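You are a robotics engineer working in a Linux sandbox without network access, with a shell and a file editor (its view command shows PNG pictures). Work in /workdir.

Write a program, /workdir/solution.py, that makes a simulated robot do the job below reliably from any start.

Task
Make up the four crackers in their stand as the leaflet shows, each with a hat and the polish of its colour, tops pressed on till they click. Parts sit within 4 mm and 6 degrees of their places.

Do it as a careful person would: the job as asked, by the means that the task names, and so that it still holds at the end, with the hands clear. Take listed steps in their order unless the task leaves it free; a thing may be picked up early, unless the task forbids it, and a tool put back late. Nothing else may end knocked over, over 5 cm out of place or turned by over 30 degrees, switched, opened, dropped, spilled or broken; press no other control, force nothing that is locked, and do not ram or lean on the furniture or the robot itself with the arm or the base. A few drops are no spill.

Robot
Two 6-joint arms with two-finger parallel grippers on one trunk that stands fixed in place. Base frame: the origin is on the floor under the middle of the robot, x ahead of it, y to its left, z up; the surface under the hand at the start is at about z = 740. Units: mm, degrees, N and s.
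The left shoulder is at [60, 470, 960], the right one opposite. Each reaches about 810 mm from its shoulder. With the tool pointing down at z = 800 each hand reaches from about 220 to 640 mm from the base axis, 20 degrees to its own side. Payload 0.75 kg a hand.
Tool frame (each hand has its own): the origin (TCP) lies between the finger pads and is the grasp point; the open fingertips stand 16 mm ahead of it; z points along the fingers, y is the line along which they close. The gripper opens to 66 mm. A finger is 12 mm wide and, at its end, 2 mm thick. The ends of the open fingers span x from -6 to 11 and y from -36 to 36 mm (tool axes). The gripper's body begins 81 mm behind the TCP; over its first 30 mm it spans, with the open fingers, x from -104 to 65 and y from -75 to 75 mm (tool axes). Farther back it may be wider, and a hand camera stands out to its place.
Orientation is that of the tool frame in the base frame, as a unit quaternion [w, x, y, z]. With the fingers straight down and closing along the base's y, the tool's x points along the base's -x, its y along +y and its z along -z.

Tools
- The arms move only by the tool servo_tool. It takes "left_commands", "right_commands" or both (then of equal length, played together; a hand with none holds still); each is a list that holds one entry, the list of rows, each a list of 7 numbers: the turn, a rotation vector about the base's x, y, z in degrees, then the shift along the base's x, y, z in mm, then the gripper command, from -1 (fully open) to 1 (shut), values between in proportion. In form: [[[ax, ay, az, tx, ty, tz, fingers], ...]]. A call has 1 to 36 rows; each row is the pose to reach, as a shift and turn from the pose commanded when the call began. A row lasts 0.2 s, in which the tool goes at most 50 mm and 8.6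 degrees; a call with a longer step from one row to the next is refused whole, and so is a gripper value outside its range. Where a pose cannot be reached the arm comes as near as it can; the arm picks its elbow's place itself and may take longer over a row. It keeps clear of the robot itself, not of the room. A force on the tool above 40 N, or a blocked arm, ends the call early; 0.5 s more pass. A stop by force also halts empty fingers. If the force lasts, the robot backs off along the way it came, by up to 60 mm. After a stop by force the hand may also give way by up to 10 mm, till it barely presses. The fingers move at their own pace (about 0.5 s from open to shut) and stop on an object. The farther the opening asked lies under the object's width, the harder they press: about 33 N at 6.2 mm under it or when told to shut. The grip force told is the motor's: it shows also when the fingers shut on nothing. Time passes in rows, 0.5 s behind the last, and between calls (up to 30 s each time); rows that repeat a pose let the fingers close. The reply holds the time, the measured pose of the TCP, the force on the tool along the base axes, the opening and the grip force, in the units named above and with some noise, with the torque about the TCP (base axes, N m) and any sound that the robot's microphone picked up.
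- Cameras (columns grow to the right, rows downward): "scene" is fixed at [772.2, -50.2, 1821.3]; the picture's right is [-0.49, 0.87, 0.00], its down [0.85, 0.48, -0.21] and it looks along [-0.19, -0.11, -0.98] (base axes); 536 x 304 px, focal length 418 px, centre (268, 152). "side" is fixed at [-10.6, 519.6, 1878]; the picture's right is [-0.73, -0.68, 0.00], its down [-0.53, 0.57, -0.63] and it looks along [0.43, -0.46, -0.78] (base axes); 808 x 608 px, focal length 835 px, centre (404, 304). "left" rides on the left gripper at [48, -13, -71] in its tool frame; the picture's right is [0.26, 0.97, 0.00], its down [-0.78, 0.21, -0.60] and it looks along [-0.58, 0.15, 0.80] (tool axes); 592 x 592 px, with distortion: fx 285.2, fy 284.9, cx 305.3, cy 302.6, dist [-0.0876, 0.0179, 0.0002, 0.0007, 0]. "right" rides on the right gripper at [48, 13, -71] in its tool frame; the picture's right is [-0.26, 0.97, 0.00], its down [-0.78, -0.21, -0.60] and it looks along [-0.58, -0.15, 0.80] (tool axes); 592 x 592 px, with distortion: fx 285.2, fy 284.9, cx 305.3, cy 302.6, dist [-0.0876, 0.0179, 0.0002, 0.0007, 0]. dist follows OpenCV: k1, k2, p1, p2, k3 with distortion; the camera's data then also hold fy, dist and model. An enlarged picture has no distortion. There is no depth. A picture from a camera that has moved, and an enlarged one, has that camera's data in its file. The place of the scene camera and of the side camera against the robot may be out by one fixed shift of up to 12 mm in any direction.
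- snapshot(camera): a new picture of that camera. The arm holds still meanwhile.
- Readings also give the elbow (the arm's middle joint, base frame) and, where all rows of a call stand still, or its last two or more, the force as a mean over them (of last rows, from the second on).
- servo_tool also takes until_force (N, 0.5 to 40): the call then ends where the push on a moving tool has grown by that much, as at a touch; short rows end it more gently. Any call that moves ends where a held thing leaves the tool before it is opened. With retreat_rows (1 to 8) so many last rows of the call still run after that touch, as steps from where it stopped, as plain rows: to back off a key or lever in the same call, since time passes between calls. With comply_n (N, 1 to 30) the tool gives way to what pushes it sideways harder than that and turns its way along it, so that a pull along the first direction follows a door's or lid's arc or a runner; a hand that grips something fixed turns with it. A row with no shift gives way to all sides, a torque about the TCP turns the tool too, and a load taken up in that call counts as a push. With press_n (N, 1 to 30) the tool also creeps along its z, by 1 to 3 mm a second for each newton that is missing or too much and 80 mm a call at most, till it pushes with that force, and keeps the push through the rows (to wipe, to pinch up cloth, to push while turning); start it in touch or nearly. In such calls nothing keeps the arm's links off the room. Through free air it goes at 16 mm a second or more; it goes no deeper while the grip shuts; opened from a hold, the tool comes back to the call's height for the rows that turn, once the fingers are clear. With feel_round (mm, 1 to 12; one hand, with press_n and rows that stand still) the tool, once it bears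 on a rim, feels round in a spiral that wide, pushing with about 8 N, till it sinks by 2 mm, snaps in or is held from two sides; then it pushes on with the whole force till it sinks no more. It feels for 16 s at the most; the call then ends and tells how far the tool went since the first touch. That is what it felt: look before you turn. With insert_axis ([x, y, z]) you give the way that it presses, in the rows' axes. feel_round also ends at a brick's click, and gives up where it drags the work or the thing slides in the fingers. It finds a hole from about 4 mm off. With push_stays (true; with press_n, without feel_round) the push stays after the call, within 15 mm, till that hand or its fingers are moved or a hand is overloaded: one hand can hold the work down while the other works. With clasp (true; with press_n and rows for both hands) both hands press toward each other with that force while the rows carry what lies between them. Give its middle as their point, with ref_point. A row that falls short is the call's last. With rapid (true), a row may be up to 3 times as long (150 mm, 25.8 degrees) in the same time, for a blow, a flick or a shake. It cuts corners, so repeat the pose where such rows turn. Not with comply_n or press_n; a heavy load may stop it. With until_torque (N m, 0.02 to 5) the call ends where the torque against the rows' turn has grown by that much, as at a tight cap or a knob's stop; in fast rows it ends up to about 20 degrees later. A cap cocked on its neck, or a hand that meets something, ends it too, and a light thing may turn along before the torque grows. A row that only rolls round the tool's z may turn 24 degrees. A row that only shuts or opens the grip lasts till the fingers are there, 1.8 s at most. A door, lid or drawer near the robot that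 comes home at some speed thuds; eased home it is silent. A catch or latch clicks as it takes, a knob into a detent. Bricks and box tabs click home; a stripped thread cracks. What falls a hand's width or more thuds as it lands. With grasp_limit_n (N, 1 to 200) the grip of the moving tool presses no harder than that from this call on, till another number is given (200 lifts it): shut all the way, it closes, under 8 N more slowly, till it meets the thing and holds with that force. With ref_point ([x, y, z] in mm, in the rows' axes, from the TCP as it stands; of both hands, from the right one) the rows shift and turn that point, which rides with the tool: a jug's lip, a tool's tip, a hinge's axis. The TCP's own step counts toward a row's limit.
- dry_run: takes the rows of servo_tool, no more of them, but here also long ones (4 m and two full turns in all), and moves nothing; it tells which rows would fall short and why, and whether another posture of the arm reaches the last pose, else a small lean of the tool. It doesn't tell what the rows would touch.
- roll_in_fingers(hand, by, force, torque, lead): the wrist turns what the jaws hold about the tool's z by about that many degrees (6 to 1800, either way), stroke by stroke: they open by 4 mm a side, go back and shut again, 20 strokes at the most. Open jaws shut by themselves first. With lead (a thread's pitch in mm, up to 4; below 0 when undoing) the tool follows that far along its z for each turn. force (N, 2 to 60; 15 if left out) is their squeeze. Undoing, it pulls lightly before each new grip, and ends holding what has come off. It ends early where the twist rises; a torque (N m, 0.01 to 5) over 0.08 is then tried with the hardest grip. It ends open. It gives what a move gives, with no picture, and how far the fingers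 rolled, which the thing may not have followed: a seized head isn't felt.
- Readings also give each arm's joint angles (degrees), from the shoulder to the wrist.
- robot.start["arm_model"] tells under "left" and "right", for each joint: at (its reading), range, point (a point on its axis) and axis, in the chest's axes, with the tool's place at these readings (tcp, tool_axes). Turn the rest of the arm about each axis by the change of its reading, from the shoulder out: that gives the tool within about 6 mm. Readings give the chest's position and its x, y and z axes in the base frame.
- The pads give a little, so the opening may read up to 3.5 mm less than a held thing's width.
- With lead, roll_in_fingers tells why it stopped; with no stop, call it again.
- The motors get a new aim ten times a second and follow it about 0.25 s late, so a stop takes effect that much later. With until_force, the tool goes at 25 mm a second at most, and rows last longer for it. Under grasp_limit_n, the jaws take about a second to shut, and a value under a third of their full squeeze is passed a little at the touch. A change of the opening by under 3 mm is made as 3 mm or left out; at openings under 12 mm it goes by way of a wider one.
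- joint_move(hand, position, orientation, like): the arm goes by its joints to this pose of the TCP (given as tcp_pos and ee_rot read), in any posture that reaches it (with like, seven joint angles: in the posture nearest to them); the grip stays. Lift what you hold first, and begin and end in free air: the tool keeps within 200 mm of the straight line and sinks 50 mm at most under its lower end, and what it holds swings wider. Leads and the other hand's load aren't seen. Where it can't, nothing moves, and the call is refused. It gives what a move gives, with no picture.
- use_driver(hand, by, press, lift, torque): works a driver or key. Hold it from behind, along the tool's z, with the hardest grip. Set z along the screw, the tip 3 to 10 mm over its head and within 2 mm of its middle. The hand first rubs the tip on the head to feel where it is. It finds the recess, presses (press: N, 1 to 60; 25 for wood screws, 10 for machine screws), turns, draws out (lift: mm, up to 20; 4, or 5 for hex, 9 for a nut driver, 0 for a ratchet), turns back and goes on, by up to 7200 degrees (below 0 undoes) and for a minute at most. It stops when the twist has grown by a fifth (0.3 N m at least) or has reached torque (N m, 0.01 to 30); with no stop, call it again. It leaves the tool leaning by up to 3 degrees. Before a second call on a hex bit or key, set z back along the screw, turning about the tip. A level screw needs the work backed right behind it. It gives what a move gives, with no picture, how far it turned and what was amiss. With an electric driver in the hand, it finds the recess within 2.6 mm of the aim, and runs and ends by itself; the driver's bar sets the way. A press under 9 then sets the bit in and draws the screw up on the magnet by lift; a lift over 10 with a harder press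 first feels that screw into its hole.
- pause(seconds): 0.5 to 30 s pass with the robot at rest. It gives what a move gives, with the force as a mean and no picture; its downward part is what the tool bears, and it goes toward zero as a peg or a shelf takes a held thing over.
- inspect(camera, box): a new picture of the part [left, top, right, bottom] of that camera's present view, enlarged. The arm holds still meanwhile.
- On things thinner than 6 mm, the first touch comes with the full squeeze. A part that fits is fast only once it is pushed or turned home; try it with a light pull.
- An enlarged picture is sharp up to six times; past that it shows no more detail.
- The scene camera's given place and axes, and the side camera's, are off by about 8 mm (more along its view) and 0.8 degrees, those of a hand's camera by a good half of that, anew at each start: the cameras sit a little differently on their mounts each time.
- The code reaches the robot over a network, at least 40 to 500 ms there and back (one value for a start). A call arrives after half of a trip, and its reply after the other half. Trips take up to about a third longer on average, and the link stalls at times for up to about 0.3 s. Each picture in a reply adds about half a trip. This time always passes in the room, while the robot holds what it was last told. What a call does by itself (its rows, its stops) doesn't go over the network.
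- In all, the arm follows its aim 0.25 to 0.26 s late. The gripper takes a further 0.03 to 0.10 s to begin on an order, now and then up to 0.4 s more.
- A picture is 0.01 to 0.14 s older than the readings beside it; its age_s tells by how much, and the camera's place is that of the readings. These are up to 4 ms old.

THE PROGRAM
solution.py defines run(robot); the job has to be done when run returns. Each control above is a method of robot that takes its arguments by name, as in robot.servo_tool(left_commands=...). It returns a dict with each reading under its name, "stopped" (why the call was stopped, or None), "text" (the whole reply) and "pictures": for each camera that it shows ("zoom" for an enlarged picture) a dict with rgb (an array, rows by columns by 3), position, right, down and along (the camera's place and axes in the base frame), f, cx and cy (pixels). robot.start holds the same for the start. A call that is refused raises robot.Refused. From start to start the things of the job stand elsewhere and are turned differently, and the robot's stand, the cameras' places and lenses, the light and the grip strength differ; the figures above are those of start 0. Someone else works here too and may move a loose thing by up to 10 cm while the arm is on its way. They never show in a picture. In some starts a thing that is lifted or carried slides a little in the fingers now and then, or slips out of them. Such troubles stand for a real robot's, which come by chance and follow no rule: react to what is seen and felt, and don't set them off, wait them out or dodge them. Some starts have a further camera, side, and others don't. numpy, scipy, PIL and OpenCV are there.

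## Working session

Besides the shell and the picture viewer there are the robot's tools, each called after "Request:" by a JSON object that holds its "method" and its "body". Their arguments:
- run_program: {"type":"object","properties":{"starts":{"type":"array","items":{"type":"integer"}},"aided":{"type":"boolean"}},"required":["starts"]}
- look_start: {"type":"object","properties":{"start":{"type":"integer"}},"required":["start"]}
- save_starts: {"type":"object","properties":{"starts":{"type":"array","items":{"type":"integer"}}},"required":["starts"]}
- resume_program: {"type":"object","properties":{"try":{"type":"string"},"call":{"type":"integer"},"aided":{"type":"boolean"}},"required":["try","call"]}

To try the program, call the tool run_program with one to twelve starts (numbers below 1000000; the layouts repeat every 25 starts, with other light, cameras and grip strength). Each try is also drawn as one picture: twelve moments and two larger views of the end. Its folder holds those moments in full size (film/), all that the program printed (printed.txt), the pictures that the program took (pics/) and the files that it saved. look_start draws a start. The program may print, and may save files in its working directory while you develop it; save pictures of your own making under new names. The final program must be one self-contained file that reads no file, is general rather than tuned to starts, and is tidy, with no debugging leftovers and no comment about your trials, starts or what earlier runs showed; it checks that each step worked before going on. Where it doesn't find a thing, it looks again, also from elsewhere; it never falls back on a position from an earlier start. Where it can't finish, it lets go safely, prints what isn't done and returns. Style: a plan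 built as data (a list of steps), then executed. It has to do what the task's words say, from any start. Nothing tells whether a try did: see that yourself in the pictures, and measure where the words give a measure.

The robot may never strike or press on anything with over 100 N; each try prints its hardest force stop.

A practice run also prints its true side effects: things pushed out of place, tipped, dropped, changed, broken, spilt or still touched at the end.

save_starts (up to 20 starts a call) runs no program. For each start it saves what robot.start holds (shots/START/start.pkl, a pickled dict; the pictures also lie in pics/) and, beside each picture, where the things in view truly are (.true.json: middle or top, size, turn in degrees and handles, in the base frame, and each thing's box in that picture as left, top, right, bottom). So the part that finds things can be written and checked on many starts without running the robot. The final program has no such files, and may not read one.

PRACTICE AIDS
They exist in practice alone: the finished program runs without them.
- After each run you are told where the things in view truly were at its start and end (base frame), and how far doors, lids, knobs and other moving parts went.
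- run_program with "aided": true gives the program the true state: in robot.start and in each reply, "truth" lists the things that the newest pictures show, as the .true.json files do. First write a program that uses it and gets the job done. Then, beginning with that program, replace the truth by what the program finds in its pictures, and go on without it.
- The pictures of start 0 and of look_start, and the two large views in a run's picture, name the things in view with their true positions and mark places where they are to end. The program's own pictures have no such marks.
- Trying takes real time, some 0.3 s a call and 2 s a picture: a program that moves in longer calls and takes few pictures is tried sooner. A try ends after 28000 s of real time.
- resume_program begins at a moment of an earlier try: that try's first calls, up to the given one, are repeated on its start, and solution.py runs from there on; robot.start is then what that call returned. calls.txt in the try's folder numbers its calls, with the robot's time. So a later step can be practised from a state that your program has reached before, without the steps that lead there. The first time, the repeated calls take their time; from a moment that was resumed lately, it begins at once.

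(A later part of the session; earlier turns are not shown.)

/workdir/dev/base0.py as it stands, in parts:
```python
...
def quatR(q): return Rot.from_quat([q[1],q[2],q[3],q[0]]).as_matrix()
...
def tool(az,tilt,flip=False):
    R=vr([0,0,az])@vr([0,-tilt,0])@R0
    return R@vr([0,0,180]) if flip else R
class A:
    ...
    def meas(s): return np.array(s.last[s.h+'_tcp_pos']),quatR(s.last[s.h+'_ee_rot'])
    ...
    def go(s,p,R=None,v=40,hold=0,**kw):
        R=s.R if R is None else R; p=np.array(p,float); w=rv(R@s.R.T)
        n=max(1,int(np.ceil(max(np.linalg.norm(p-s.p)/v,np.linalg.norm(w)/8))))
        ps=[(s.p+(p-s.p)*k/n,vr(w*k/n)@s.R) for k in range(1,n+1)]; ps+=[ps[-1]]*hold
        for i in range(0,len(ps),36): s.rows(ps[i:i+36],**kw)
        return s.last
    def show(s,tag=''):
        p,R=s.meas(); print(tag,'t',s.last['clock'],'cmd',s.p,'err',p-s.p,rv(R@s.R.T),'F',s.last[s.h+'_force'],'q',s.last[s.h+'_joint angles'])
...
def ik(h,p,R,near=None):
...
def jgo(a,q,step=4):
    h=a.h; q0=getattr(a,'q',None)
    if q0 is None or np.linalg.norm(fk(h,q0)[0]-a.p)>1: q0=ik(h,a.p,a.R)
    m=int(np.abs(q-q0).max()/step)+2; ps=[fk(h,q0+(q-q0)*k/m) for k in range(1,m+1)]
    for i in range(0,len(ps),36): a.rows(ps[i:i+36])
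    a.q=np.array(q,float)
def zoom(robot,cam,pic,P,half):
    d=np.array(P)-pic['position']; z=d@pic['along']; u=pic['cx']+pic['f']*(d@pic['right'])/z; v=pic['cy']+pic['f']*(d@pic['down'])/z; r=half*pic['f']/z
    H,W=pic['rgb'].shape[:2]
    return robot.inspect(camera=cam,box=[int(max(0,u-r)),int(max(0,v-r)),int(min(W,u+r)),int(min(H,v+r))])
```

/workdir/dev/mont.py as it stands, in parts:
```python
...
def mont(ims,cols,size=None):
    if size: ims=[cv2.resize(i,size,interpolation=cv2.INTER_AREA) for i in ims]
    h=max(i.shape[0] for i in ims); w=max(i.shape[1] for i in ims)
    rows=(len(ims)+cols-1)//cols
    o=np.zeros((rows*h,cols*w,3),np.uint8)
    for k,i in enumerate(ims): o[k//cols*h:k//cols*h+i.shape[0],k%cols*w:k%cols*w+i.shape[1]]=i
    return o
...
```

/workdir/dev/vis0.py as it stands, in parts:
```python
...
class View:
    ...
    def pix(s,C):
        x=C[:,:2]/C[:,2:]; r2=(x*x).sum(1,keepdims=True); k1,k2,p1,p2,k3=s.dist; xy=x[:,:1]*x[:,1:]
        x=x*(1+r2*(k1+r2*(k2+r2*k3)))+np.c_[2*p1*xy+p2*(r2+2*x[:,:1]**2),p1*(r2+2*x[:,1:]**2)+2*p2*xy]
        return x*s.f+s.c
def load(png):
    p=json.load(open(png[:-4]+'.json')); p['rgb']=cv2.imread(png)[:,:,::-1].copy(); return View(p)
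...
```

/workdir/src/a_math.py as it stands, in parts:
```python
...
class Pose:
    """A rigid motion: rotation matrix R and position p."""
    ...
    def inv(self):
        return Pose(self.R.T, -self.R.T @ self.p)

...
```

View /workdir/dev/g2.png

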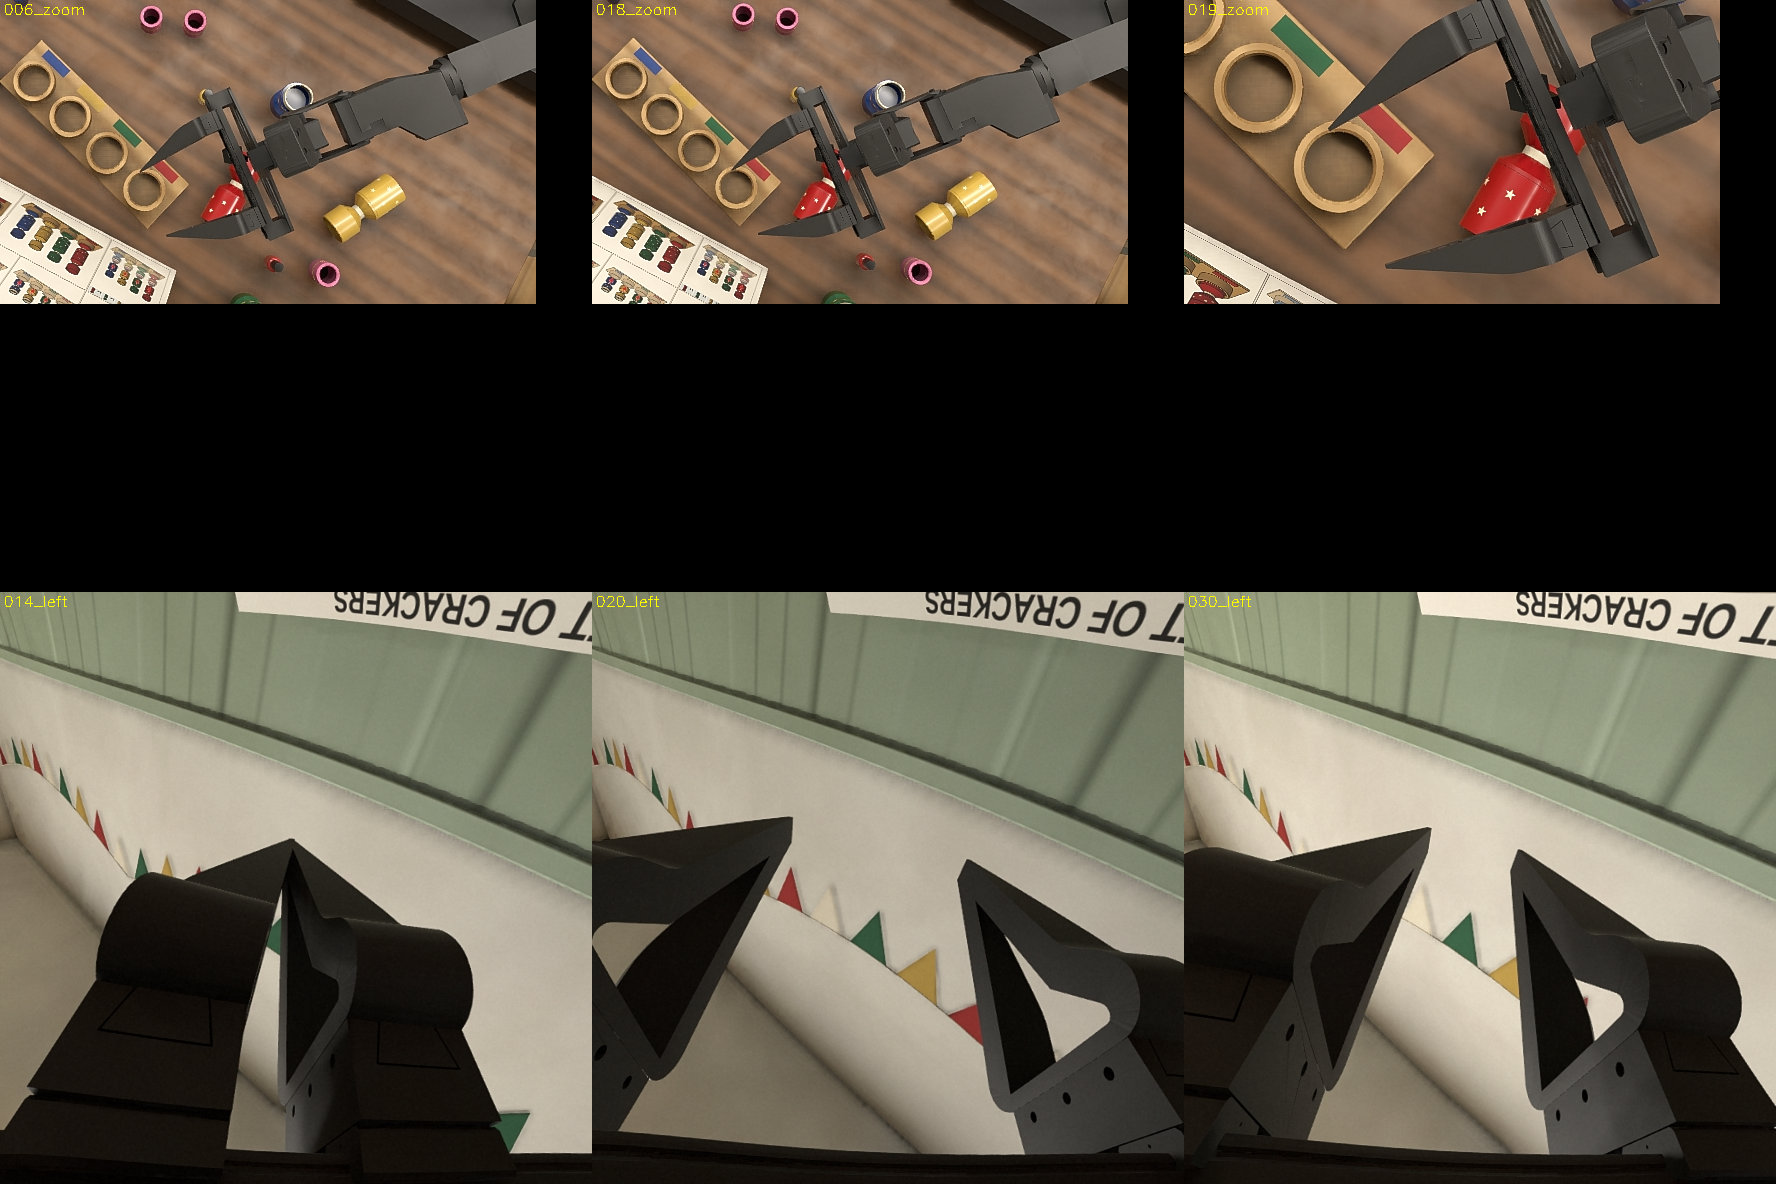

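```bash
cd /workdir; cat dev/base0.py > solution.py; cat >> solution.py <<'E'
def run(robot):
    log=[]
    a=A(robot,'left'); b=A(robot,'right')
    b.go([330,-560,1050],tool(-15,10))
    q=ik('left',[620,60,1150],tool(-36,70)); jgo(a,q); a.show()
    a.g=1; jgo(a,q); print(a.last['text'])
    a.g=-1; q=q.copy(); q[5]+=90; jgo(a,q); print(a.last['text']); a.show()
    q=q.copy(); q[4]-=20;  jgo(a,q); print(a.last['text']); a.show()
    robot.pause(seconds=1)
    p,R=a.meas()
    log.append(zoom(robot,'scene',robot.start['pictures']['scene'],p-R[:,2]*110,150))
    log.append(zoom(robot,'scene',robot.start['pictures']['scene'],p-R[:,2]*35,70))
    log.append(robot.snapshot(camera='left'))
    pickle.dump(log,open('log.pkl','wb'))
E
cat runs/008_start2/printed.txt; sed -n '/^def jgo/,/^def zoom/p' dev/base0.py
```

```text
[ -36.3   28.9   69.5  178.     8.4 -178. ]
[ -36.3   28.9   69.5  178.     8.4 -178. ]
[-36.3  28.9  69.5 178.    8.4 -88. ]
[-36.3  28.9  69.5 178.    8.4 -88. ]
-0.5 49.7
0 32.7
0.5 16.7
def jgo(a,q,step=4):
    h=a.h; q0=getattr(a,'q',None)
    if q0 is None or np.linalg.norm(fk(h,q0)[0]-a.p)>1: q0=ik(h,a.p,a.R)
    m=int(np.abs(q-q0).max()/step)+2; ps=[fk(h,q0+(q-q0)*k/m) for k in range(1,m+1)]
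    for i in range(0,len(ps),36): a.rows(ps[i:i+36])
    a.q=np.array(q,float)
def zoom(robot,cam,pic,P,half):
```

Request:
{"method": "run_program", "body": {"starts": [2]}}

```text
start 2: the program ran to its end; ended at 19 s after 9 calls; force stops 0; side effects: none; picture: runs/009_start2/film.png
truly, at the start (base frame, mm): cracker stand middle [587.0, -76.0, 757.0], turned -103.0 degrees; red cracker base middle [572.0, -306.0, 791.0], turned -75.0 degrees; rolled paper hat middle [587.0, 334.0, 764.0], turned -70.0 degrees; red nail polish middle [615.0, 263.0, 773.0], turned -39.0 degrees; green cracker base middle [696.0, 263.0, 791.0], turned -14.0 degrees; rolled paper hat middle [388.0, -90.0, 764.0], turned 126.0 degrees; green nail polish middle [292.0, -48.0, 773.0], turned -127.0 degrees; gold cracker base middle [314.0, -142.0, 791.0], turned -78.0 degrees; rolled paper hat middle [358.0, -27.0, 764.0], turned -89.0 degrees; gold nail polish middle [449.0, 47.0, 773.0], turned -37.0 degrees; blue cracker base middle [392.0, 162.0, 791.0], turned 169.0 degrees; rolled paper hat middle [510.0, -426.0, 764.0], turned -56.0 degrees; blue nail polish middle [464.0, -291.0, 773.0], turned 85.0 degrees; red cracker top middle [553.0, 157.0, 764.0], turned 180.0 degrees; green cracker top middle [681.0, -377.0, 764.0], turned -138.0 degrees; gold cracker top middle [472.0, 340.0, 764.0], turned -26.0 degrees
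truly, at the end (base frame, mm): cracker stand middle [587.0, -76.0, 757.0], turned -103.0 degrees; red cracker base middle [572.0, -306.0, 791.0], turned -75.0 degrees; rolled paper hat middle [587.0, 334.0, 764.0], turned -70.0 degrees; red nail polish middle [615.0, 263.0, 773.0], turned -39.0 degrees; green cracker base middle [696.0, 263.0, 791.0], turned -14.0 degrees; rolled paper hat middle [388.0, -90.0, 764.0], turned 126.0 degrees; green nail polish middle [292.0, -48.0, 773.0], turned -127.0 degrees; gold cracker base middle [314.0, -142.0, 791.0], turned -78.0 degrees; rolled paper hat middle [358.0, -27.0, 764.0], turned -89.0 degrees; gold nail polish middle [449.0, 47.0, 773.0], turned -37.0 degrees; blue cracker base middle [392.0, 162.0, 791.0], turned 169.0 degrees; rolled paper hat middle [510.0, -426.0, 764.0], turned -56.0 degrees; blue nail polish middle [464.0, -291.0, 773.0], turned 85.0 degrees; red cracker top middle [553.0, 157.0, 764.0], turned 180.0 degrees; green cracker top middle [681.0, -377.0, 764.0], turned -138.0 degrees; gold cracker top middle [472.0, 340.0, 764.0], turned -26.0 degrees
81, -0.181]
left_force: [-3.2, 2.5, -1.7]
left_mean force: [-3.22, 2.06, -0.73]
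left_moment: [-0.03, -0.07, 0.02]
left_opening: 0.0
left_finger_force: 25.5
left_joint angles: [35.9, 32.0, 0.0, 51.1, 1.7, 27.4, -1.4]
left_elbow: [229.9, 347.1, 1183.0]
right_tcp_pos: [329.3, -559.8, 1055.7]
right_ee_rot: [0.088, 0.127, 0.988, -0.003]
right_force: [-1.7, 1.4, -0.5]
right_mean force: [-1.69, 1.01, -0.93]
right_moment: [0.01, 0.05, 0.0]
right_opening: 66.0
right_finger_force: 0.0
right_joint angles: [-19.7, -20.8, 0.0, 112.6, 1.8, 78.3, -5.3]
right_elbow: [11.8, -452.9, 1261.9]
left joints allow a turn about the tool's z of: [170.0, -170.0]
chest position: [0.1, -0.1, 960.1]
chest axes: [[1.0, 0.0, 0.0], [0.0, 1.0, 0.0], [0.0, 0.0, 1.0]]
clock: 15.0
left_tcp_pos: [620.8, 60.2, 1148.7]
left_ee_rot: [0.501, 0.74, 0.376, 0.246]
left_force: [-4.8, 4.3, -2.1]
left_moment: [-0.05, -0.03, -0.02]
left_opening: 66.0
left_finger_force: 0.1
left_joint angles: [35.9, 32.8, 0.0, 48.8, 1.7, 30.5, -91.1]
left_elbow: [232.0, 345.0, 1180.1]
right_tcp_pos: [329.9, -560.1, 1056.1]
right_ee_rot: [0.089, 0.127, 0.988, -0.004]
right_force: [-0.6, 0.6, -0.3]
right_moment: [-0.04, 0.05, 0.04]
right_opening: 66.0
right_finger_force: 0.2
right_joint angles: [-19.7, -20.7, 0.0, 112.4, 1.8, 78.2, -5.3]
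right_elbow: [12.8, -453.0, 1262.0]
left joints allow a turn about the tool's z of: [80.0, -260.0]
chest position: [0.1, -0.1, 960.1]
chest axes: [[1.0, 0.0, 0.0], [0.0, 1.0, 0.0], [0.0, 0.0, 1.0]]
 t 15.0 cmd [ 620.   60. 1150.] err [ 0.8  0.2 -1.3] [ 0.7  2.2 -0.6] F [-4.8, 4.3, -2.1] q [35.9, 32.8, 0.0, 48.8, 1.7, 30.5, -91.1]
clock: 17.1
left_tcp_pos: [632.8, 51.4, 1211.9]
left_ee_rot: [0.617, 0.647, 0.324, 0.308]
left_force: [-1.2, 0.6, 0.8]
left_moment: [0.06, 0.06, 0.0]
left_opening: 66.0
left_finger_force: 0.1
left_joint angles: [35.9, 32.9, 0.0, 49.1, 4.4, 10.7, -94.4]
left_elbow: [232.0, 345.0, 1180.1]
right_tcp_pos: [330.1, -560.2, 1056.2]
right_ee_rot: [0.09, 0.127, 0.988, -0.004]
right_force: [-1.6, 0.2, -0.1]
right_moment: [-0.02, 0.04, 0.02]
right_opening: 66.0
right_finger_force: 0.2
right_joint angles: [-19.7, -20.7, 0.0, 112.4, 1.8, 78.2, -5.3]
right_elbow: [12.8, -453.0, 1262.0]
left joints allow a turn about the tool's z of: [80.0, -270.0]
chest position: [0.1, -0.1, 960.1]
chest axes: [[1.0, 0.0, 0.0], [0.0, 1.0, 0.0], [0.0, 0.0, 1.0]]
 t 17.1 cmd [ 629.3   52.3 1218.4] err [ 3.5 -0.9 -6.5] [ 1.6  2.2 -0.7] F [-1.2, 0.6, 0.8] q [35.9, 32.9, 0.0, 49.1, 4.4, 10.7, -94.4]
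```

```bash
cd /workdir; cat > /tmp/t.py <<'E'
exec(open('/workdir/dev/vis0.py').read())
import sys; sys.path.insert(0,'/workdir/dev'); from mont import mont
from base0 import quatR
L=pickle.load(open('/workdir/runs/009_start2/log.pkl','rb'))
d=pickle.load(open(f'/workdir/shots/2/start.pkl','rb')); h='left'; mount=Pose(quatR(d[h+'_ee_rot']),d[h+'_tcp_pos']).inv@View(d['pictures'][h]).pose
def bright(i): return (255*(i/255.)**.5).astype(np.uint8)
ims=[]
for k,z0,y0,st,g in ((0,-260,-125,.4,20),(1,-110,-62,.2,10)):
    r=L[k]; v=View(r['pictures']['zoom']); T=View(L[2]['pictures']['left']).pose@mount.inv
    zs=z0+np.arange(775)*st; ys=y0+np.arange(625)*st; P=np.zeros((len(ys),len(zs),3)); P[...,2]=zs[None]; P[...,0]=ys[:,None]; P[...,1]=np.sign(T.R[2,1])*33*k
    uv=v.pix((v.pose.inv@T)(P.reshape(-1,3))).reshape(len(ys),len(zs),2).astype(np.float32)
    im=bright(cv2.remap(v.rgb,uv[...,0],uv[...,1],cv2.INTER_CUBIC))[:,:,::-1].copy()
    for z in range(-260,50,g):
        for y in range(-120,125,g): cv2.circle(im,(int((z-z0)/st),int((y-y0)/st)),2,(0,0,255) if z==0 or y==0 else (0,255,255),-1)
    ims.append(im)
cv2.imwrite('/workdir/dev/g1.png',mont(ims,2))
E
python3 /tmp/t.py
```

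```text
(no output)
```

View /workdir/dev/g1.png

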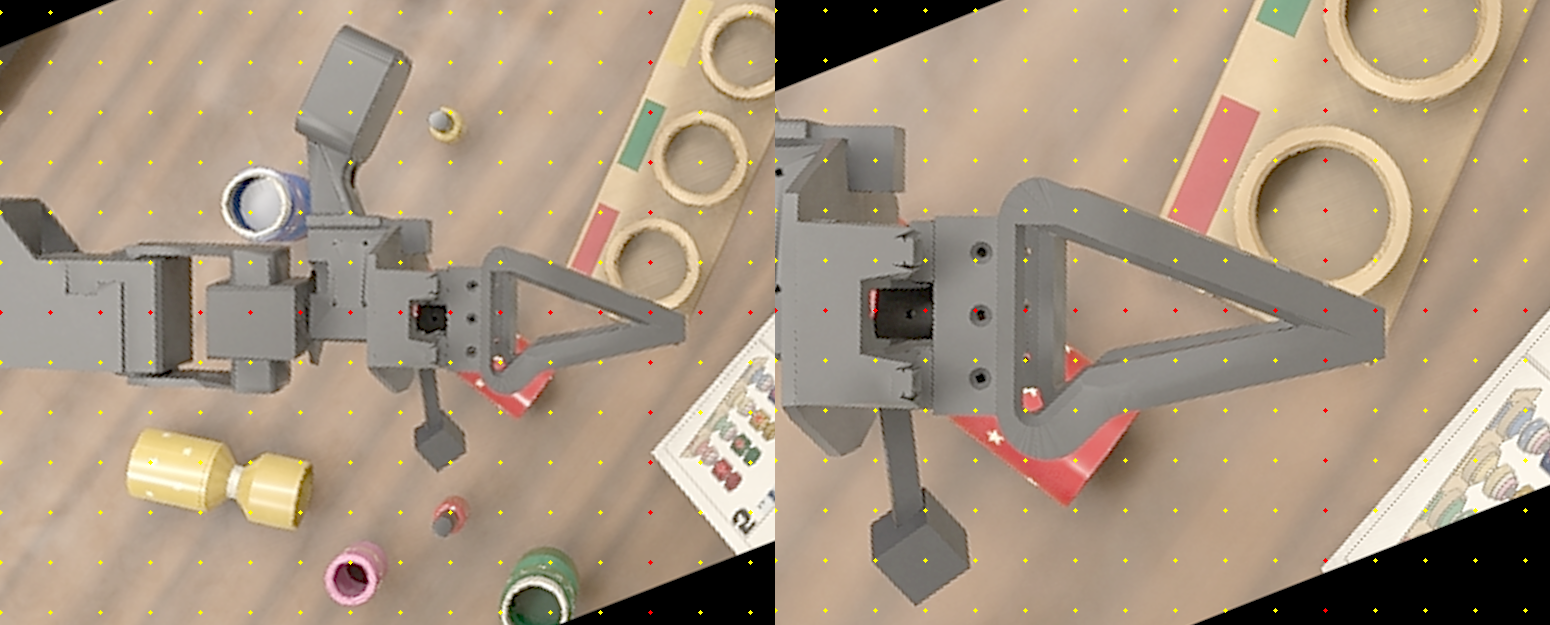

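```bash
cd /workdir
cat > src/a_math.py <<'E'
import itertools
from dataclasses import dataclass, replace
from functools import cached_property

import cv2
import numpy as np
from scipy.spatial import ConvexHull
from scipy.spatial.transform import Rotation

# ------------------------------------------------------------------------------------ geometry

X, Y, Z = np.eye(3)


def unit(v):
    return v / np.maximum(np.linalg.norm(v, axis=-1, keepdims=True), 1e-9)


def length(v):
    return float(np.linalg.norm(v))


def turn(vector):
    """The rotation matrix of a rotation vector in degrees."""
    return cv2.Rodrigues(np.radians(np.asarray(vector, float)))[0]


def turn_of(matrix):
    """The rotation vector, in degrees, of a rotation matrix."""
    return Rotation.from_matrix(matrix).as_rotvec(degrees=True)


def angle_between(a, b):
    return float(np.degrees(np.arctan2(length(np.cross(a, b)), np.dot(a, b))))


def swing(a, b):
    """The shortest rotation that takes direction a to direction b."""
    return turn(unit(np.cross(a, b)) * angle_between(a, b))


def heading(degrees):
    return np.array([np.cos(np.radians(degrees)), np.sin(np.radians(degrees)), 0.0])


def bearing(v):
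    return float(np.degrees(np.arctan2(v[1], v[0])))


class Pose:
    """A rigid motion: rotation matrix R and position p."""

    def __init__(self, R=None, p=(0, 0, 0)):
        self.R = np.eye(3) if R is None else np.asarray(R, float)
        self.p = np.asarray(p, float)

    def __matmul__(self, other):
        return Pose(self.R @ other.R, self.R @ other.p + self.p)

    def __call__(self, points):
        return np.asarray(points, float) @ self.R.T + self.p

    @property
    def inv(self):
        return Pose(self.R.T, -self.R.T @ self.p)

    @property
    def axis(self):
        return self.R[:, 2]

    def shifted(self, by):
        return Pose(self.R, self.p + by)

    def nudged(self, twist):
        """Shifted by twist[:3] and turned about its own origin by twist[3:]."""
        return Pose(turn(twist[3:]) @ self.R, self.p + twist[:3])

    def twist_to(self, other):
        return np.r_[other.p - self.p, turn_of(other.R @ self.R.T)]
E
cat > src/b_shapes.py <<'E'


# -------------------------------------------------------------------------------------- shapes

NOTHING, RED, GREEN, GOLD, BLUE, PINK, CREAM, BLACK, WOOD, OWN = range(10)
COLOURS = {RED: "red", GREEN: "green", GOLD: "gold", BLUE: "blue"}
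TABLE = 740.0


class Lathe:
    """A solid of revolution. Each (radius, height, material) begins a stretch of its profile."""

    def __init__(self, profile, at=(0, 0, 0)):
        self.at = np.array(at, float)
        self.r, self.h, materials = np.array(profile, float).T
        self.materials = materials[:-1].astype(int)
        r, low, high = self.r.max(), self.h.min(), self.h.max()
        self.corners = self.at + list(itertools.product((-r, r), (-r, r), (low, high)))

    def trace(self, eye, rays):
        """How far each ray goes till it meets the solid, and the material there."""
        (ox, oy, oz), (dx, dy, dz) = eye - self.at, rays.T[:, :, None]
        r0, r1, h0, h1 = self.r[:-1], self.r[1:], self.h[:-1], self.h[1:]
        flat = h0 == h1
        with np.errstate(all="ignore"):
            slope = (r1 - r0) / (h1 - h0)
            r_eye = r0 + slope * (oz - h0)
            a = dx * dx + dy * dy - (slope * dz) ** 2
            b = ox * dx + oy * dy - r_eye * slope * dz
            root = np.sqrt(b * b - a * (ox * ox + oy * oy - r_eye**2))
            t = np.where(flat, (h0 - oz) / dz, np.stack([(-b - root) / a, (-b + root) / a]))
            along = np.where(flat, (np.hypot(ox + t * dx, oy + t * dy) - r0) / (r1 - r0),
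                             (oz + t * dz - h0) / (h1 - h0))
            t = np.where((t > 0) & (along >= 0) & (along <= 1), t, np.inf).min(0)
        return t.min(1), self.materials[t.argmin(1)]

    def edges(self, eye, step):
        """Points and tangents of the rims, and of the contour as seen from the eye."""
        ox, oy, oz = eye - self.at
        points, tangents = [], []
        for r, h in sorted(set(zip(self.r, self.h))):
            if r > 0:
                f = np.linspace(0, 2 * np.pi, max(10, int(2 * np.pi * r / step)), endpoint=False)
                points.append(np.c_[r * np.cos(f), r * np.sin(f), h + 0 * f])
                tangents.append(np.c_[-np.sin(f), np.cos(f), 0 * f])
        for r0, r1, h0, h1 in zip(self.r, self.r[1:], self.h, self.h[1:]):
            if h1 - h0 < 3:
                continue
            cosine = (r0 + (r1 - r0) * (oz - h0) / (h1 - h0)) / max(np.hypot(ox, oy), 1e-6)
            for side in (-1, 1) if abs(cosine) < 1 else ():
                out = heading(np.degrees(np.arctan2(oy, ox) + side * np.arccos(cosine)))
                line = along_line(r0 * out + h0 * Z, r1 * out + h1 * Z, step)
                points.append(line[0])
                tangents.append(line[1])
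        return np.vstack(points) + self.at, np.vstack(tangents)


class Hull:
    """A convex solid of one material; lines are the pairs of corners that show as edges."""

    def __init__(self, corners, material, lines=()):
        self.corners, self.material, self.lines = np.array(corners, float), material, lines
        self.planes = np.unique(ConvexHull(self.corners).equations.round(6), axis=0)

    def trace(self, eye, rays):
        toward = rays @ self.planes[:, :3].T
        with np.errstate(all="ignore"):
            t = -(self.planes[:, :3] @ eye + self.planes[:, 3]) / toward
        enter = np.where(toward < 0, t, -np.inf).max(1)
        leave = np.where(toward > 0, t, np.inf).min(1)
        return np.where((enter > 0) & (enter < leave), enter, np.inf), np.full(len(rays), self.material)

    def edges(self, eye, step):
        lines = [along_line(self.corners[i], self.corners[j], step) for i, j in self.lines]
        return [np.vstack([np.empty((0, 3))] + [line[k] for line in lines]) for k in (0, 1)]


def along_line(a, b, step):
    n = max(2, int(length(b - a) / step))
    return a + np.outer((np.arange(n) + 0.5) / n, b - a), np.tile(unit(b - a), (n, 1))


def slab(low, high, material):
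    """A box whose upper face shows its edges."""
    return Hull(list(itertools.product(*zip(low, high))), material, ((1, 3), (3, 7), (7, 5), (5, 1)))


class Shape:
    def __init__(self, *solids):
        self.solids = solids
        corners = np.vstack([solid.corners for solid in solids])
        self.low, self.high = corners.min(0), corners.max(0)
        self.middle, self.reach = (self.low + self.high) / 2, length(self.high - self.low) / 2


SOCKETS = {colour: np.array([80.0 * i - 120, 7.2, 8.0]) for i, colour in enumerate(COLOURS)}
RING = [(32, 0, WOOD), (32, 26, WOOD), (26.7, 26, WOOD), (24.8, 24, WOOD), (24.8, 0, WOOD)]
SHAPES = {
    "base": Shape(Lathe([(0, 0, OWN), (24, 0, OWN), (24, 31.7, OWN), (11.3, 45, CREAM), (11.3, 52, OWN),
                         (24, 63.3, OWN), (24, 88.7, OWN), (20.8, 88.7, CREAM), (20.8, 102, CREAM),
                         (18.3, 102, CREAM), (18.3, 88.3, OWN), (18.3, 66, OWN), (0, 66, OWN)])),
    "top": Shape(Lathe([(0, 52, OWN), (22.4, 52, OWN), (22.4, 0, OWN), (24, 0, OWN), (24, 55, OWN),
                        (11.3, 66.8, CREAM), (11.3, 73.2, OWN), (24, 86, OWN), (24, 118, OWN),
                        (22.8, 118, OWN), (22.8, 88, OWN), (0, 88, OWN)])),
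    "hat": Shape(Lathe([(11.8, 0, PINK), (16, 0, PINK), (16, 21.5, GOLD), (16, 26.5, PINK), (16, 48, PINK),
                        (13, 48, PINK), (11.8, 46.8, PINK), (11.8, 0, PINK)])),
    "polish": Shape(Lathe([(0, 0, OWN), (11, 0, OWN), (11, 32, OWN), (7, 35.5, BLACK), (7, 66, BLACK),
                           (0, 66, BLACK)])),
    "stand": Shape(slab((-165, -47.5, 0), (165, 47.5, 8), WOOD),
                   *[Lathe(RING, at) for at in SOCKETS.values()],
                   *[slab((at[0] - 25, -45.5, 8), (at[0] + 25, -29.5, 8.2), colour)
                     for colour, at in SOCKETS.items()]),
}


@dataclass(eq=False)
class Thing:
    """Something with a shape and a pose. A part's origin is the middle of its lower end."""

    kind: str
    colour: int
    pose: Pose
    shape: Shape = None

    def __post_init__(self):
        self.shape = self.shape or SHAPES[self.kind]

    def __str__(self):
        return f"{COLOURS.get(self.colour, 'the')} {self.kind}"

    @property
    def middle(self):
        return self.pose(self.shape.middle)

    @property
    def height(self):
        return self.shape.high[2]

    @property
    def radius(self):
        return self.shape.high[0]

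    @property
    def lying(self):
        return abs(self.pose.axis[2]) < 0.5

    def at(self, pose):
        return replace(self, pose=pose)


def trace(things, eye, rays):
    """How far each ray goes till it meets one of the things, and the material there."""
    far, seen = np.full(len(rays), np.inf), np.full(len(rays), NOTHING)
    for thing in things:
        local_eye, local_rays = thing.pose.inv(eye), rays @ thing.pose.R
        for solid in thing.shape.solids:
            low, high = solid.corners.min(0), solid.corners.max(0)
            offset = (low + high) / 2 - local_eye
            near = np.flatnonzero(offset @ offset - (local_rays @ offset) ** 2 < (high - low) @ (high - low) / 4)
            if len(near):
                t, material = solid.trace(local_eye, local_rays[near])
                first = t < far[near]
                far[near[first]] = t[first]
                seen[near[first]] = np.where(material == OWN, thing.colour, material)[first]
    return far, seen
E
cat > src/c_vision.py <<'E'


# -------------------------------------------------------------------------------------- vision

# How each material looks: ranges of hue (degrees), saturation and brightness.
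LOOKS = {RED: ((-12, 10), (0.58, 2), (0.1, 2)), GREEN: ((115, 170), (0.36, 2), (0.07, 2)),
         GOLD: ((38, 56), (0.5, 2), (0.15, 2)), BLUE: ((203, 245), (0.4, 2), (0.1, 2)),
         PINK: ((-48, -12), (0.25, 0.72), (0.12, 2)), CREAM: ((-999, 999), (-1, 0.27), (0.38, 2)),
         BLACK: ((-999, 999), (-1, 0.38), (-1, 0.27)), WOOD: ((29, 42), (0.4, 0.75), (0.2, 2))}
SOFTNESS = (6, 0.12, 0.08)


class View:
    """A picture with its lens, and the camera's pose as the robot tells it."""

    def __init__(self, image, pose, focal, centre, distortion):
        self.image, self.pose, self.focal, self.centre, self.distortion = image, pose, focal, centre, distortion
        self.size = np.array(image.shape[1::-1])

    @classmethod
    def of(cls, picture):
        u, _, v = np.linalg.svd(np.array([picture["right"], picture["down"], picture["along"]], float).T)
        return cls(np.asarray(picture["rgb"], np.float32), Pose(u @ v, picture["position"]),
                   np.array([picture["f"], picture.get("fy", picture["f"])]),
                   np.array([picture["cx"], picture["cy"]]) - 0.5, np.array(picture.get("dist", [0] * 5), float))

    @cached_property
    def halved(self):
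        return View(cv2.pyrDown(self.image), self.pose, self.focal / 2, self.centre / 2, self.distortion)

    @cached_property
    def likeness(self):
        """For each pixel and material, how much it looks like that material (0 to 1)."""
        hue, saturation, brightness = cv2.split(cv2.cvtColor(cv2.blur(self.image, (2, 2)) / 255, cv2.COLOR_RGB2HSV))
        values = np.where(hue > 280, hue - 360, hue), saturation, brightness
        maps = np.zeros((OWN, *hue.shape), np.float32)
        for material, ranges in LOOKS.items():
            fits = [np.minimum(v - low, high - v) / soft for v, (low, high), soft in zip(values, ranges, SOFTNESS)]
            maps[material] = np.clip(0.5 + np.minimum.reduce(fits), 0, 1)
        return maps

    @cached_property
    def slopes(self):
        """The direction of each pixel's edge as a doubled angle, fading where there is no edge."""
        gx, gy = (cv2.Sobel(self.image, cv2.CV_32F, *d) / 8 for d in ((1, 0), (0, 1)))
        xx, xy, yy = (cv2.GaussianBlur((a * b).sum(2), (0, 0), 0.7) for a, b in ((gx, gx), (gx, gy), (gy, gy)))
        return np.stack([xx - yy, 2 * xy]) / (xx + yy + 40)

    def project(self, camera, points):
        """The pixels of points, seen by the camera at this pose."""
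        local = camera.inv(points)
        x, y = np.moveaxis(np.clip(local[..., :2] / np.maximum(local[..., 2:], 1.0), -1.6, 1.6), -1, 0)
        k1, k2, p1, p2, k3 = self.distortion
        r2 = x * x + y * y
        radial = 1 + r2 * (k1 + r2 * (k2 + r2 * k3))
        return np.stack([x * radial + 2 * p1 * x * y + p2 * (r2 + 2 * x * x),
                         y * radial + 2 * p2 * x * y + p1 * (r2 + 2 * y * y)], -1) * self.focal + self.centre

    def rays(self, camera, pixels):
        flat = ((np.asarray(pixels, float) - self.centre) / self.focal).reshape(-1, 1, 2)
        flat = cv2.undistortPoints(flat, np.eye(3), self.distortion).reshape(-1, 2)
        return unit(np.c_[flat, np.ones(len(flat))]) @ camera.R.T

    def holds(self, pixels, margin=0):
        return ((pixels >= margin) & (pixels <= self.size - 1 - margin)).all(-1)

    def lookup(self, maps, layers, pixels):
        u, v = np.moveaxis(np.clip(np.rint(pixels), 0, self.size - 1).astype(int), -1, 0)
        return maps[layers, v, u]

    def grain(self, camera, thing):
        """Millimetres to a pixel at the thing."""
        return max(camera.inv(thing.middle)[2], 0.5 * length(thing.middle - camera.p), 40) / self.focal[0]


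class Outline:
    """The edges of a thing that a view ought to show, with the materials on their two sides."""

    def __init__(self, view, camera, thing, others=(), spacing=3.0):
        eye = thing.pose.inv(camera.p)
        edges = [solid.edges(eye, spacing * view.grain(camera, thing)) for solid in thing.shape.solids]
        points, tangents = (np.vstack([edge[k] for edge in edges]) for k in (0, 1))
        inside = view.holds(view.project(camera, thing.pose(points)), 3)
        points, tangents = points[inside], tangents[inside]
        sight = thing.pose(points) - camera.p
        distance = np.linalg.norm(sight, axis=1)
        across = unit(np.cross(sight, tangents @ thing.pose.R.T))
        gap = across * (1.3 * distance / view.focal[0])[:, None]
        far, seen = trace([thing, *others], camera.p, unit(np.vstack([sight, sight - gap, sight + gap])))
        shows = far[:len(points)] > distance - 0.7
        self.sides = seen.reshape(3, -1)[1:, shows]
        self.points, self.tangents, self.across = points[shows], tangents[shows], across[shows]

    def __len__(self):
        return len(self.points)

    def drawn(self, view, camera, pose):
        """Pixels and unit normals of the edges with the thing at this pose."""
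        pixels = view.project(camera, pose(self.points))
        along = unit(view.project(camera, pose(self.points + 0.1 * self.tangents)) - pixels)
        normals = np.c_[along[:, 1], -along[:, 0]]
        side = view.project(camera, pose(self.points) + 0.1 * self.across) - pixels
        return pixels, normals * np.sign((normals * side).sum(1))[:, None]

    def agreement(self, view, pixels, normals):
        """How well the colours beside these pixels (edges by candidates) suit the edges, 0 to 1."""
        a, b = self.sides[:, :, None]
        before, behind = pixels - 1.6 * normals[:, None], pixels + 1.6 * normals[:, None]
        like = [[view.lookup(view.likeness, material, at) for at in (before, behind)] for material in (a, b)]
        first = np.where(a == NOTHING, 1 - like[1][0], like[0][0])
        second = np.where(b == NOTHING, 1 - like[0][1], like[1][1])
        dark = np.maximum(view.lookup(view.likeness, BLACK, before), view.lookup(view.likeness, BLACK, behind))
        return (0.2 + 0.8 * first) * (0.2 + 0.8 * second) * np.where((a == BLACK) | (b == BLACK), 1, 1 - 0.8 * dark)

    def measure(self, view, pixels, normals, reach):
        """For each edge, how far along its normal the picture has it, and how surely (0 to 1)."""
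        steps = np.arange(-np.ceil(reach) - 2, np.ceil(reach) + 3)
        line = pixels[:, None] + normals[:, None] * steps[:, None]
        along = np.c_[-normals[:, 1], normals[:, 0]][:, None]
        colours = sum(cv2.remap(view.image, (line + k * along).astype(np.float32), None, cv2.INTER_LINEAR,
                                borderMode=cv2.BORDER_REPLICATE) for k in (-1, 0, 1)) / 3
        jump = np.linalg.norm(colours[:, 2:] - colours[:, :-2], axis=2)
        before, here, behind = jump[:, :-2], jump[:, 1:-1], jump[:, 2:]
        offset = steps[2:-2] + np.clip(0.5 * (behind - before) / np.maximum(2 * here - before - behind, 1e-3), -1, 1)
        sure = ((here >= before) & (here >= behind)) * np.clip((here - 4) / 16, 0, 1)
        sure *= self.agreement(view, line[:, 2:-2], normals)
        best = np.arange(len(pixels)), (sure * np.exp(-1.5 * (offset / reach) ** 2)).argmax(1)
        return offset[best], sure[best]

    def scores(self, view, pixels, normals, shifts):
        """For each shift in the picture, the summed likeness of what lies there to the edges."""
        at = pixels[:, None] + shifts
        nx, ny = normals.T[:, :, None]
        edge = view.lookup(view.slopes, 0, at) * (nx * nx - ny * ny) + view.lookup(view.slopes, 1, at) * 2 * nx * ny
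        return ((0.25 + 0.75 * np.maximum(edge, 0)) * self.agreement(view, at, normals) * view.holds(at)).sum(0)


def coarsened(view, camera, thing, grain):
    """The view, halved till a pixel is about so many millimetres at the thing."""
    while view.grain(camera, thing) < grain / 1.4:
        view = view.halved
    return view


def search(view, camera, things, others, reach, grain=1.5):
    """The shift in the picture, within reach (mm), that best suits the things: (turn of the sight, score)."""
    view = coarsened(view, camera, things[0], grain)
    radius = int(reach / view.grain(camera, things[0])) + 1
    shifts = np.stack(np.meshgrid(*[np.arange(-radius, radius + 1.0)] * 2), -1).reshape(-1, 2)
    shifts = shifts[np.linalg.norm(shifts, axis=1) <= radius]
    total, count, drawn = np.zeros(len(shifts)), 0, []
    for thing in things:
        outline = Outline(view, camera, thing, [t for t in (*things, *others) if t is not thing])
        if len(outline):
            pixels, normals = outline.drawn(view, camera, thing.pose)
            total, count = total + outline.scores(view, pixels, normals, shifts), count + len(outline)
            drawn.append(pixels)
    if count < 8:
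        return np.eye(3), 0.0
    middle = np.vstack(drawn).mean(0)
    return swing(*view.rays(camera, [middle, middle + shifts[total.argmax()]])), total.max() / count


@dataclass(eq=False)
class Guess:
    """A thing's pose, with its spread as three shifts and three turns; riding things move with the camera."""

    thing: Thing
    spread: tuple
    rides: bool = False
    start: Pose = None
    quality: float = 0.0
    seen: int = 0

    def __post_init__(self):
        self.found = self.thing.at(self.start or self.thing.pose)


def fit(view, camera, spread, guesses, others=(), start=None, grain=1.5):
    """Moves the camera and the guessed things till their edges lie on the picture's.

    Returns the camera's pose and its covariance. Each guess gets its pose and the share of its
    edges that the picture bears out. Riding things are given as if the camera were at its guess.
    """
    prior = np.concatenate([spread, *[guess.spread for guess in guesses]]) ** -2.0
    levels = [view]
    while levels[-1].grain(camera, guesses[0].found) < grain / 1.4:
        levels.append(levels[-1].halved)
    eye, normal = start or camera, np.diag(prior)
    for level, reaches in [(levels[-1], (5, 4))] + [(level, (3, 2.5, 2)) for level in levels[::-1]]:
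        scene = [guess.found.at(eye @ camera.inv @ guess.found.pose) if guess.rides else guess.found
                 for guess in guesses]
        outlines = [Outline(level, camera if guess.rides else eye, guess.found,
                            [t.at(camera @ eye.inv @ t.pose) if guess.rides else t
                             for t in (*scene, *others) if t is not own]) for guess, own in zip(guesses, scene)]
        for reach in reaches:
            normal = np.diag(prior)
            pull = prior * np.concatenate([eye.twist_to(camera)] + [g.found.pose.twist_to(g.thing.pose) for g in guesses])
            for k, (guess, outline) in enumerate(zip(guesses, outlines), 1):
                guess.quality, guess.seen = 0.0, len(outline)
                if not len(outline):
                    continue
                lens, pose = camera if guess.rides else eye, guess.found.pose
                pixels, normals = outline.drawn(level, lens, pose)
                offset, sure = outline.measure(level, pixels, normals, reach)
                guess.quality = float(np.mean(np.minimum(2 * sure, 1) * (np.abs(offset) < 1.5)))
                points = pose(outline.points)
                slope = np.stack([((level.project(lens, points + 0.1 * e) - pixels) * normals).sum(1) / 0.1
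                                  for e in np.eye(3)], 1)
                jacobian = np.zeros((len(points), len(prior)))
                jacobian[:, 6 * k:6 * k + 6] = np.c_[slope, np.radians(np.cross(points - pose.p, slope))]
                if not guess.rides:
                    jacobian[:, :6] = -np.c_[slope, np.radians(np.cross(points - eye.p, slope))]
                weighted = jacobian.T * sure / (1 + (offset / (0.35 * reach)) ** 2)
                normal, pull = normal + weighted @ jacobian, pull + weighted @ offset
            step = np.linalg.solve(normal, pull).reshape(-1, 6)
            eye = eye.nudged(step[0])
            for guess, twist in zip(guesses, step[1:]):
                guess.found = guess.found.at(guess.found.pose.nudged(twist))
    return eye, np.linalg.inv(normal)[:6, :6]
E
cat > dev/lib.py <<'E'
import glob,json,pickle,sys,time,os
for f in sorted(glob.glob('/workdir/src/*.py')): exec(compile(open(f).read(),f,'exec'))
sys.path.insert(0,'/workdir/dev'); from mont import mont
np.set_printoptions(precision=2,suppress=True,linewidth=200)
CN={v:k for k,v in COLOURS.items()}
def loadpng(png):
    p=json.load(open(png[:-4]+'.json')); p['rgb']=cv2.imread(png)[:,:,::-1].copy(); return View.of(p)
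def start(s): return pickle.load(open(f'/workdir/shots/{s}/start.pkl','rb'))
def mk(t):
    w=t['name'].split(); kind=w[-1]; c=CN.get(w[0],PINK if kind=='hat' else WOOD); H=SHAPES[kind].high[2]
    R=swing(Z,heading(t['yaw'])) if t['tilt']>45 else turn([0,0,t['yaw']]) if kind=='stand' else np.eye(3)
    return Thing(kind,c,Pose(R,np.array(t['centre'])-R[:,2]*H/2))
def truth(s):
    th={}
    for f in glob.glob(f'/workdir/shots/{s%25}/pics/*.true.json'):
        for t in json.load(open(f))['things']: th[(t['name'],tuple(t['centre']))]=t
    return [mk(th[k]) for k in sorted(th)]
def overlay(view,cam,things,sc=1,im=None,col=(0,255,255),others=()):
    if im is None:
        im=view.image.astype(np.uint8)[:,:,::-1].copy()
        if sc!=1: im=cv2.resize(im,None,fx=sc,fy=sc,interpolation=cv2.INTER_CUBIC)
    for t in things:
        o=Outline(view,cam,t,[x for x in list(things)+list(others) if x is not t],spacing=2.5/sc)
        if len(o):
            for u in (o.drawn(view,cam,t.pose)[0]+.5)*sc:
                if 0<=u[0]<im.shape[1] and 0<=u[1]<im.shape[0]: im[int(u[1]),int(u[0])]=col
    return im
def readpose(r,h): q=r[h+'_ee_rot']; return Pose(Rotation.from_quat([*q[1:],q[0]]).as_matrix(),r[h+'_tcp_pos'])
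E
cat > dev/fing.py <<'E'
exec(open('/workdir/dev/lib.py').read())
# finger corners (y = beyond half the opening)
V=dict(A=[2,0,16],B=[10,0,16],C=[-22,7,-40],B2=[10,1.5,16],F=[16,22,-36],D=[16,6,-36])
lines=[('A','B'),('A','C'),('B2','F')]
data=[]
for s in range(40):
    d=start(s)
    for h in('left','right'):
        v=View.of(d['pictures'][h]); data.append([v,readpose(d,h).inv@v.pose,np.zeros(6),h])
def pts(V):
    P=[];T=[]
    for sg in(1,-1):
        for a,b in lines:
            A,B=[np.array([V[k][0],sg*(33+V[k][1]),V[k][2]],float) for k in(a,b)]
            n=8 if b=='B' else 30; u=np.linspace(.12,.9,n); P.append(A+u[:,None]*(B-A)); T.append(np.tile(unit(B-A),(n,1)))
    return np.vstack(P),np.vstack(T)
free=[('A',0),('A',1),('B',1),('C',0),('C',1),('B2',0),('B2',1),('F',0),('F',1)]
def meas(v,uv,n,rng,inside):
    k=np.arange(-rng-2,rng+2.1); g=(uv[:,None]+n[:,None]*k[None,:,None]).astype(np.float32)
    pr=cv2.remap(v.image,g,None,cv2.INTER_LINEAR,borderMode=cv2.BORDER_REPLICATE).max(2)
    G=(pr[:,2:]-pr[:,:-2])*-inside[:,None]; dark=np.where(inside[:,None]>0,np.roll(pr,-3,1),np.roll(pr,3,1))[:,1:-1]<75
    sc=np.minimum(G,40)*dark*np.exp(-(k[1:-1]/rng)**2)*(G>=np.roll(G,1,1))*(G>=np.roll(G,-1,1)); j=np.clip(sc.argmax(1),1,len(k)-4); i=np.arange(len(j))
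    a,b,c=G[i,j-1],G[i,j],G[i,j+1]; return k[1:-1][j]+np.clip(.5*(a-c)/np.minimum(a-2*b+c,-1e-6),-.5,.5),np.clip(sc.max(1)/25,0,1)*v.holds(uv,4)
prior=np.array([3,3,3,.35,.35,.35])**-2.
for it,rng in enumerate([45,35,25,18,12,8,6,4,3,3,3]):
    H=np.eye(len(free))*.05; g=np.zeros(len(free)); keep=[]; R=[]
    P,T=pts(V); mid=np.c_[0*P[:,0],np.sign(P[:,1])*42,-20+0*P[:,0]]
    dP=[]
    for k,i in free:
        W={a:list(b) for a,b in V.items()}; W[k][i]+=.01; dP.append(pts(W)[0])
    for d in data:
        v,m,x,h=d; c=m.nudged(x); uv=v.project(c,P); t=unit(v.project(c,P+.1*T)-uv); n=np.c_[t[:,1],-t[:,0]]
        off,w=meas(v,uv,n,rng,np.sign(((v.project(c,mid)-uv)*n).sum(1))); w=w/(1+(off/(.35*rng))**2)
        Jc=np.stack([((v.project(c.nudged(e*.01),P)-uv)*n).sum(1)/.01 for e in np.eye(6)],1); Js=np.stack([((v.project(c,Q)-uv)*n).sum(1)/.01 for Q in dP],1)*(it>1)
        A=np.linalg.inv(Jc.T*w@Jc+np.diag(prior)); B=Jc.T*w@Js; b=Jc.T@(w*off)-prior*x
        H+=Js.T*w@Js-B.T@A@B; g+=Js.T@(w*off)-B.T@A@b; keep.append((A,B,b)); R.append(np.sqrt((w*off**2).sum()/w.sum()))
    y=np.linalg.solve(H,g)
    for (k,i),e in zip(free,y): V[k][i]+=e
    for d,(A,B,b) in zip(data,keep): d[2]=d[2]+A@(b-B@y)
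    print(rng,np.median(R).round(2),np.max(R).round(2))
print({k:np.round(v,2).tolist() for k,v in V.items()})
for h in('left','right'):
    Xs=np.array([d[2] for d in data if d[3]==h]); print(h,Xs.mean(0),Xs.std(0),np.abs(Xs).max(0))
ims=[]
for v,m,x,h in data[:6]:
    im=(255*(v.image/255)**.6).astype(np.uint8)[:,:,::-1].copy()
    for u in v.project(m.nudged(x),pts(V)[0]): cv2.circle(im,(int(u[0]+.5),int(u[1]+.5)),1,(0,255,255),-1)
    ims.append(im[150:])
cv2.imwrite('/workdir/dev/g1.png',mont(ims,3))
E
python3 dev/fing.py
```

```text
45 9.52 20.51
35 3.05 9.99
25 2.52 6.3
18 1.48 4.43
12 0.33 2.47
8 0.22 1.26
6 0.2 0.72
4 0.17 0.43
3 0.16 0.32
3 0.16 0.32
3 0.16 0.32
{'A': [-1.98, 0.07, 16.0], 'B': [10.0, 0.17, 16.0], 'C': [-21.63, 5.39, -40.0], 'B2': [7.74, 2.49, 16.0], 'F': [18.55, 24.09, -36.0], 'D': [16, 6, -36]}
left [ 0.43 -0.05  0.46 -0.02  0.03  0.05] [3.91 3.4  5.37 0.27 0.23 0.26] [ 9.51  9.94 13.28  0.69  0.46  0.62]
right [-0.43  0.11  0.69 -0.01 -0.01  0.06] [3.82 2.6  4.78 0.23 0.25 0.25] [ 9.04  6.03 10.09  0.55  0.49  0.6 ]
```

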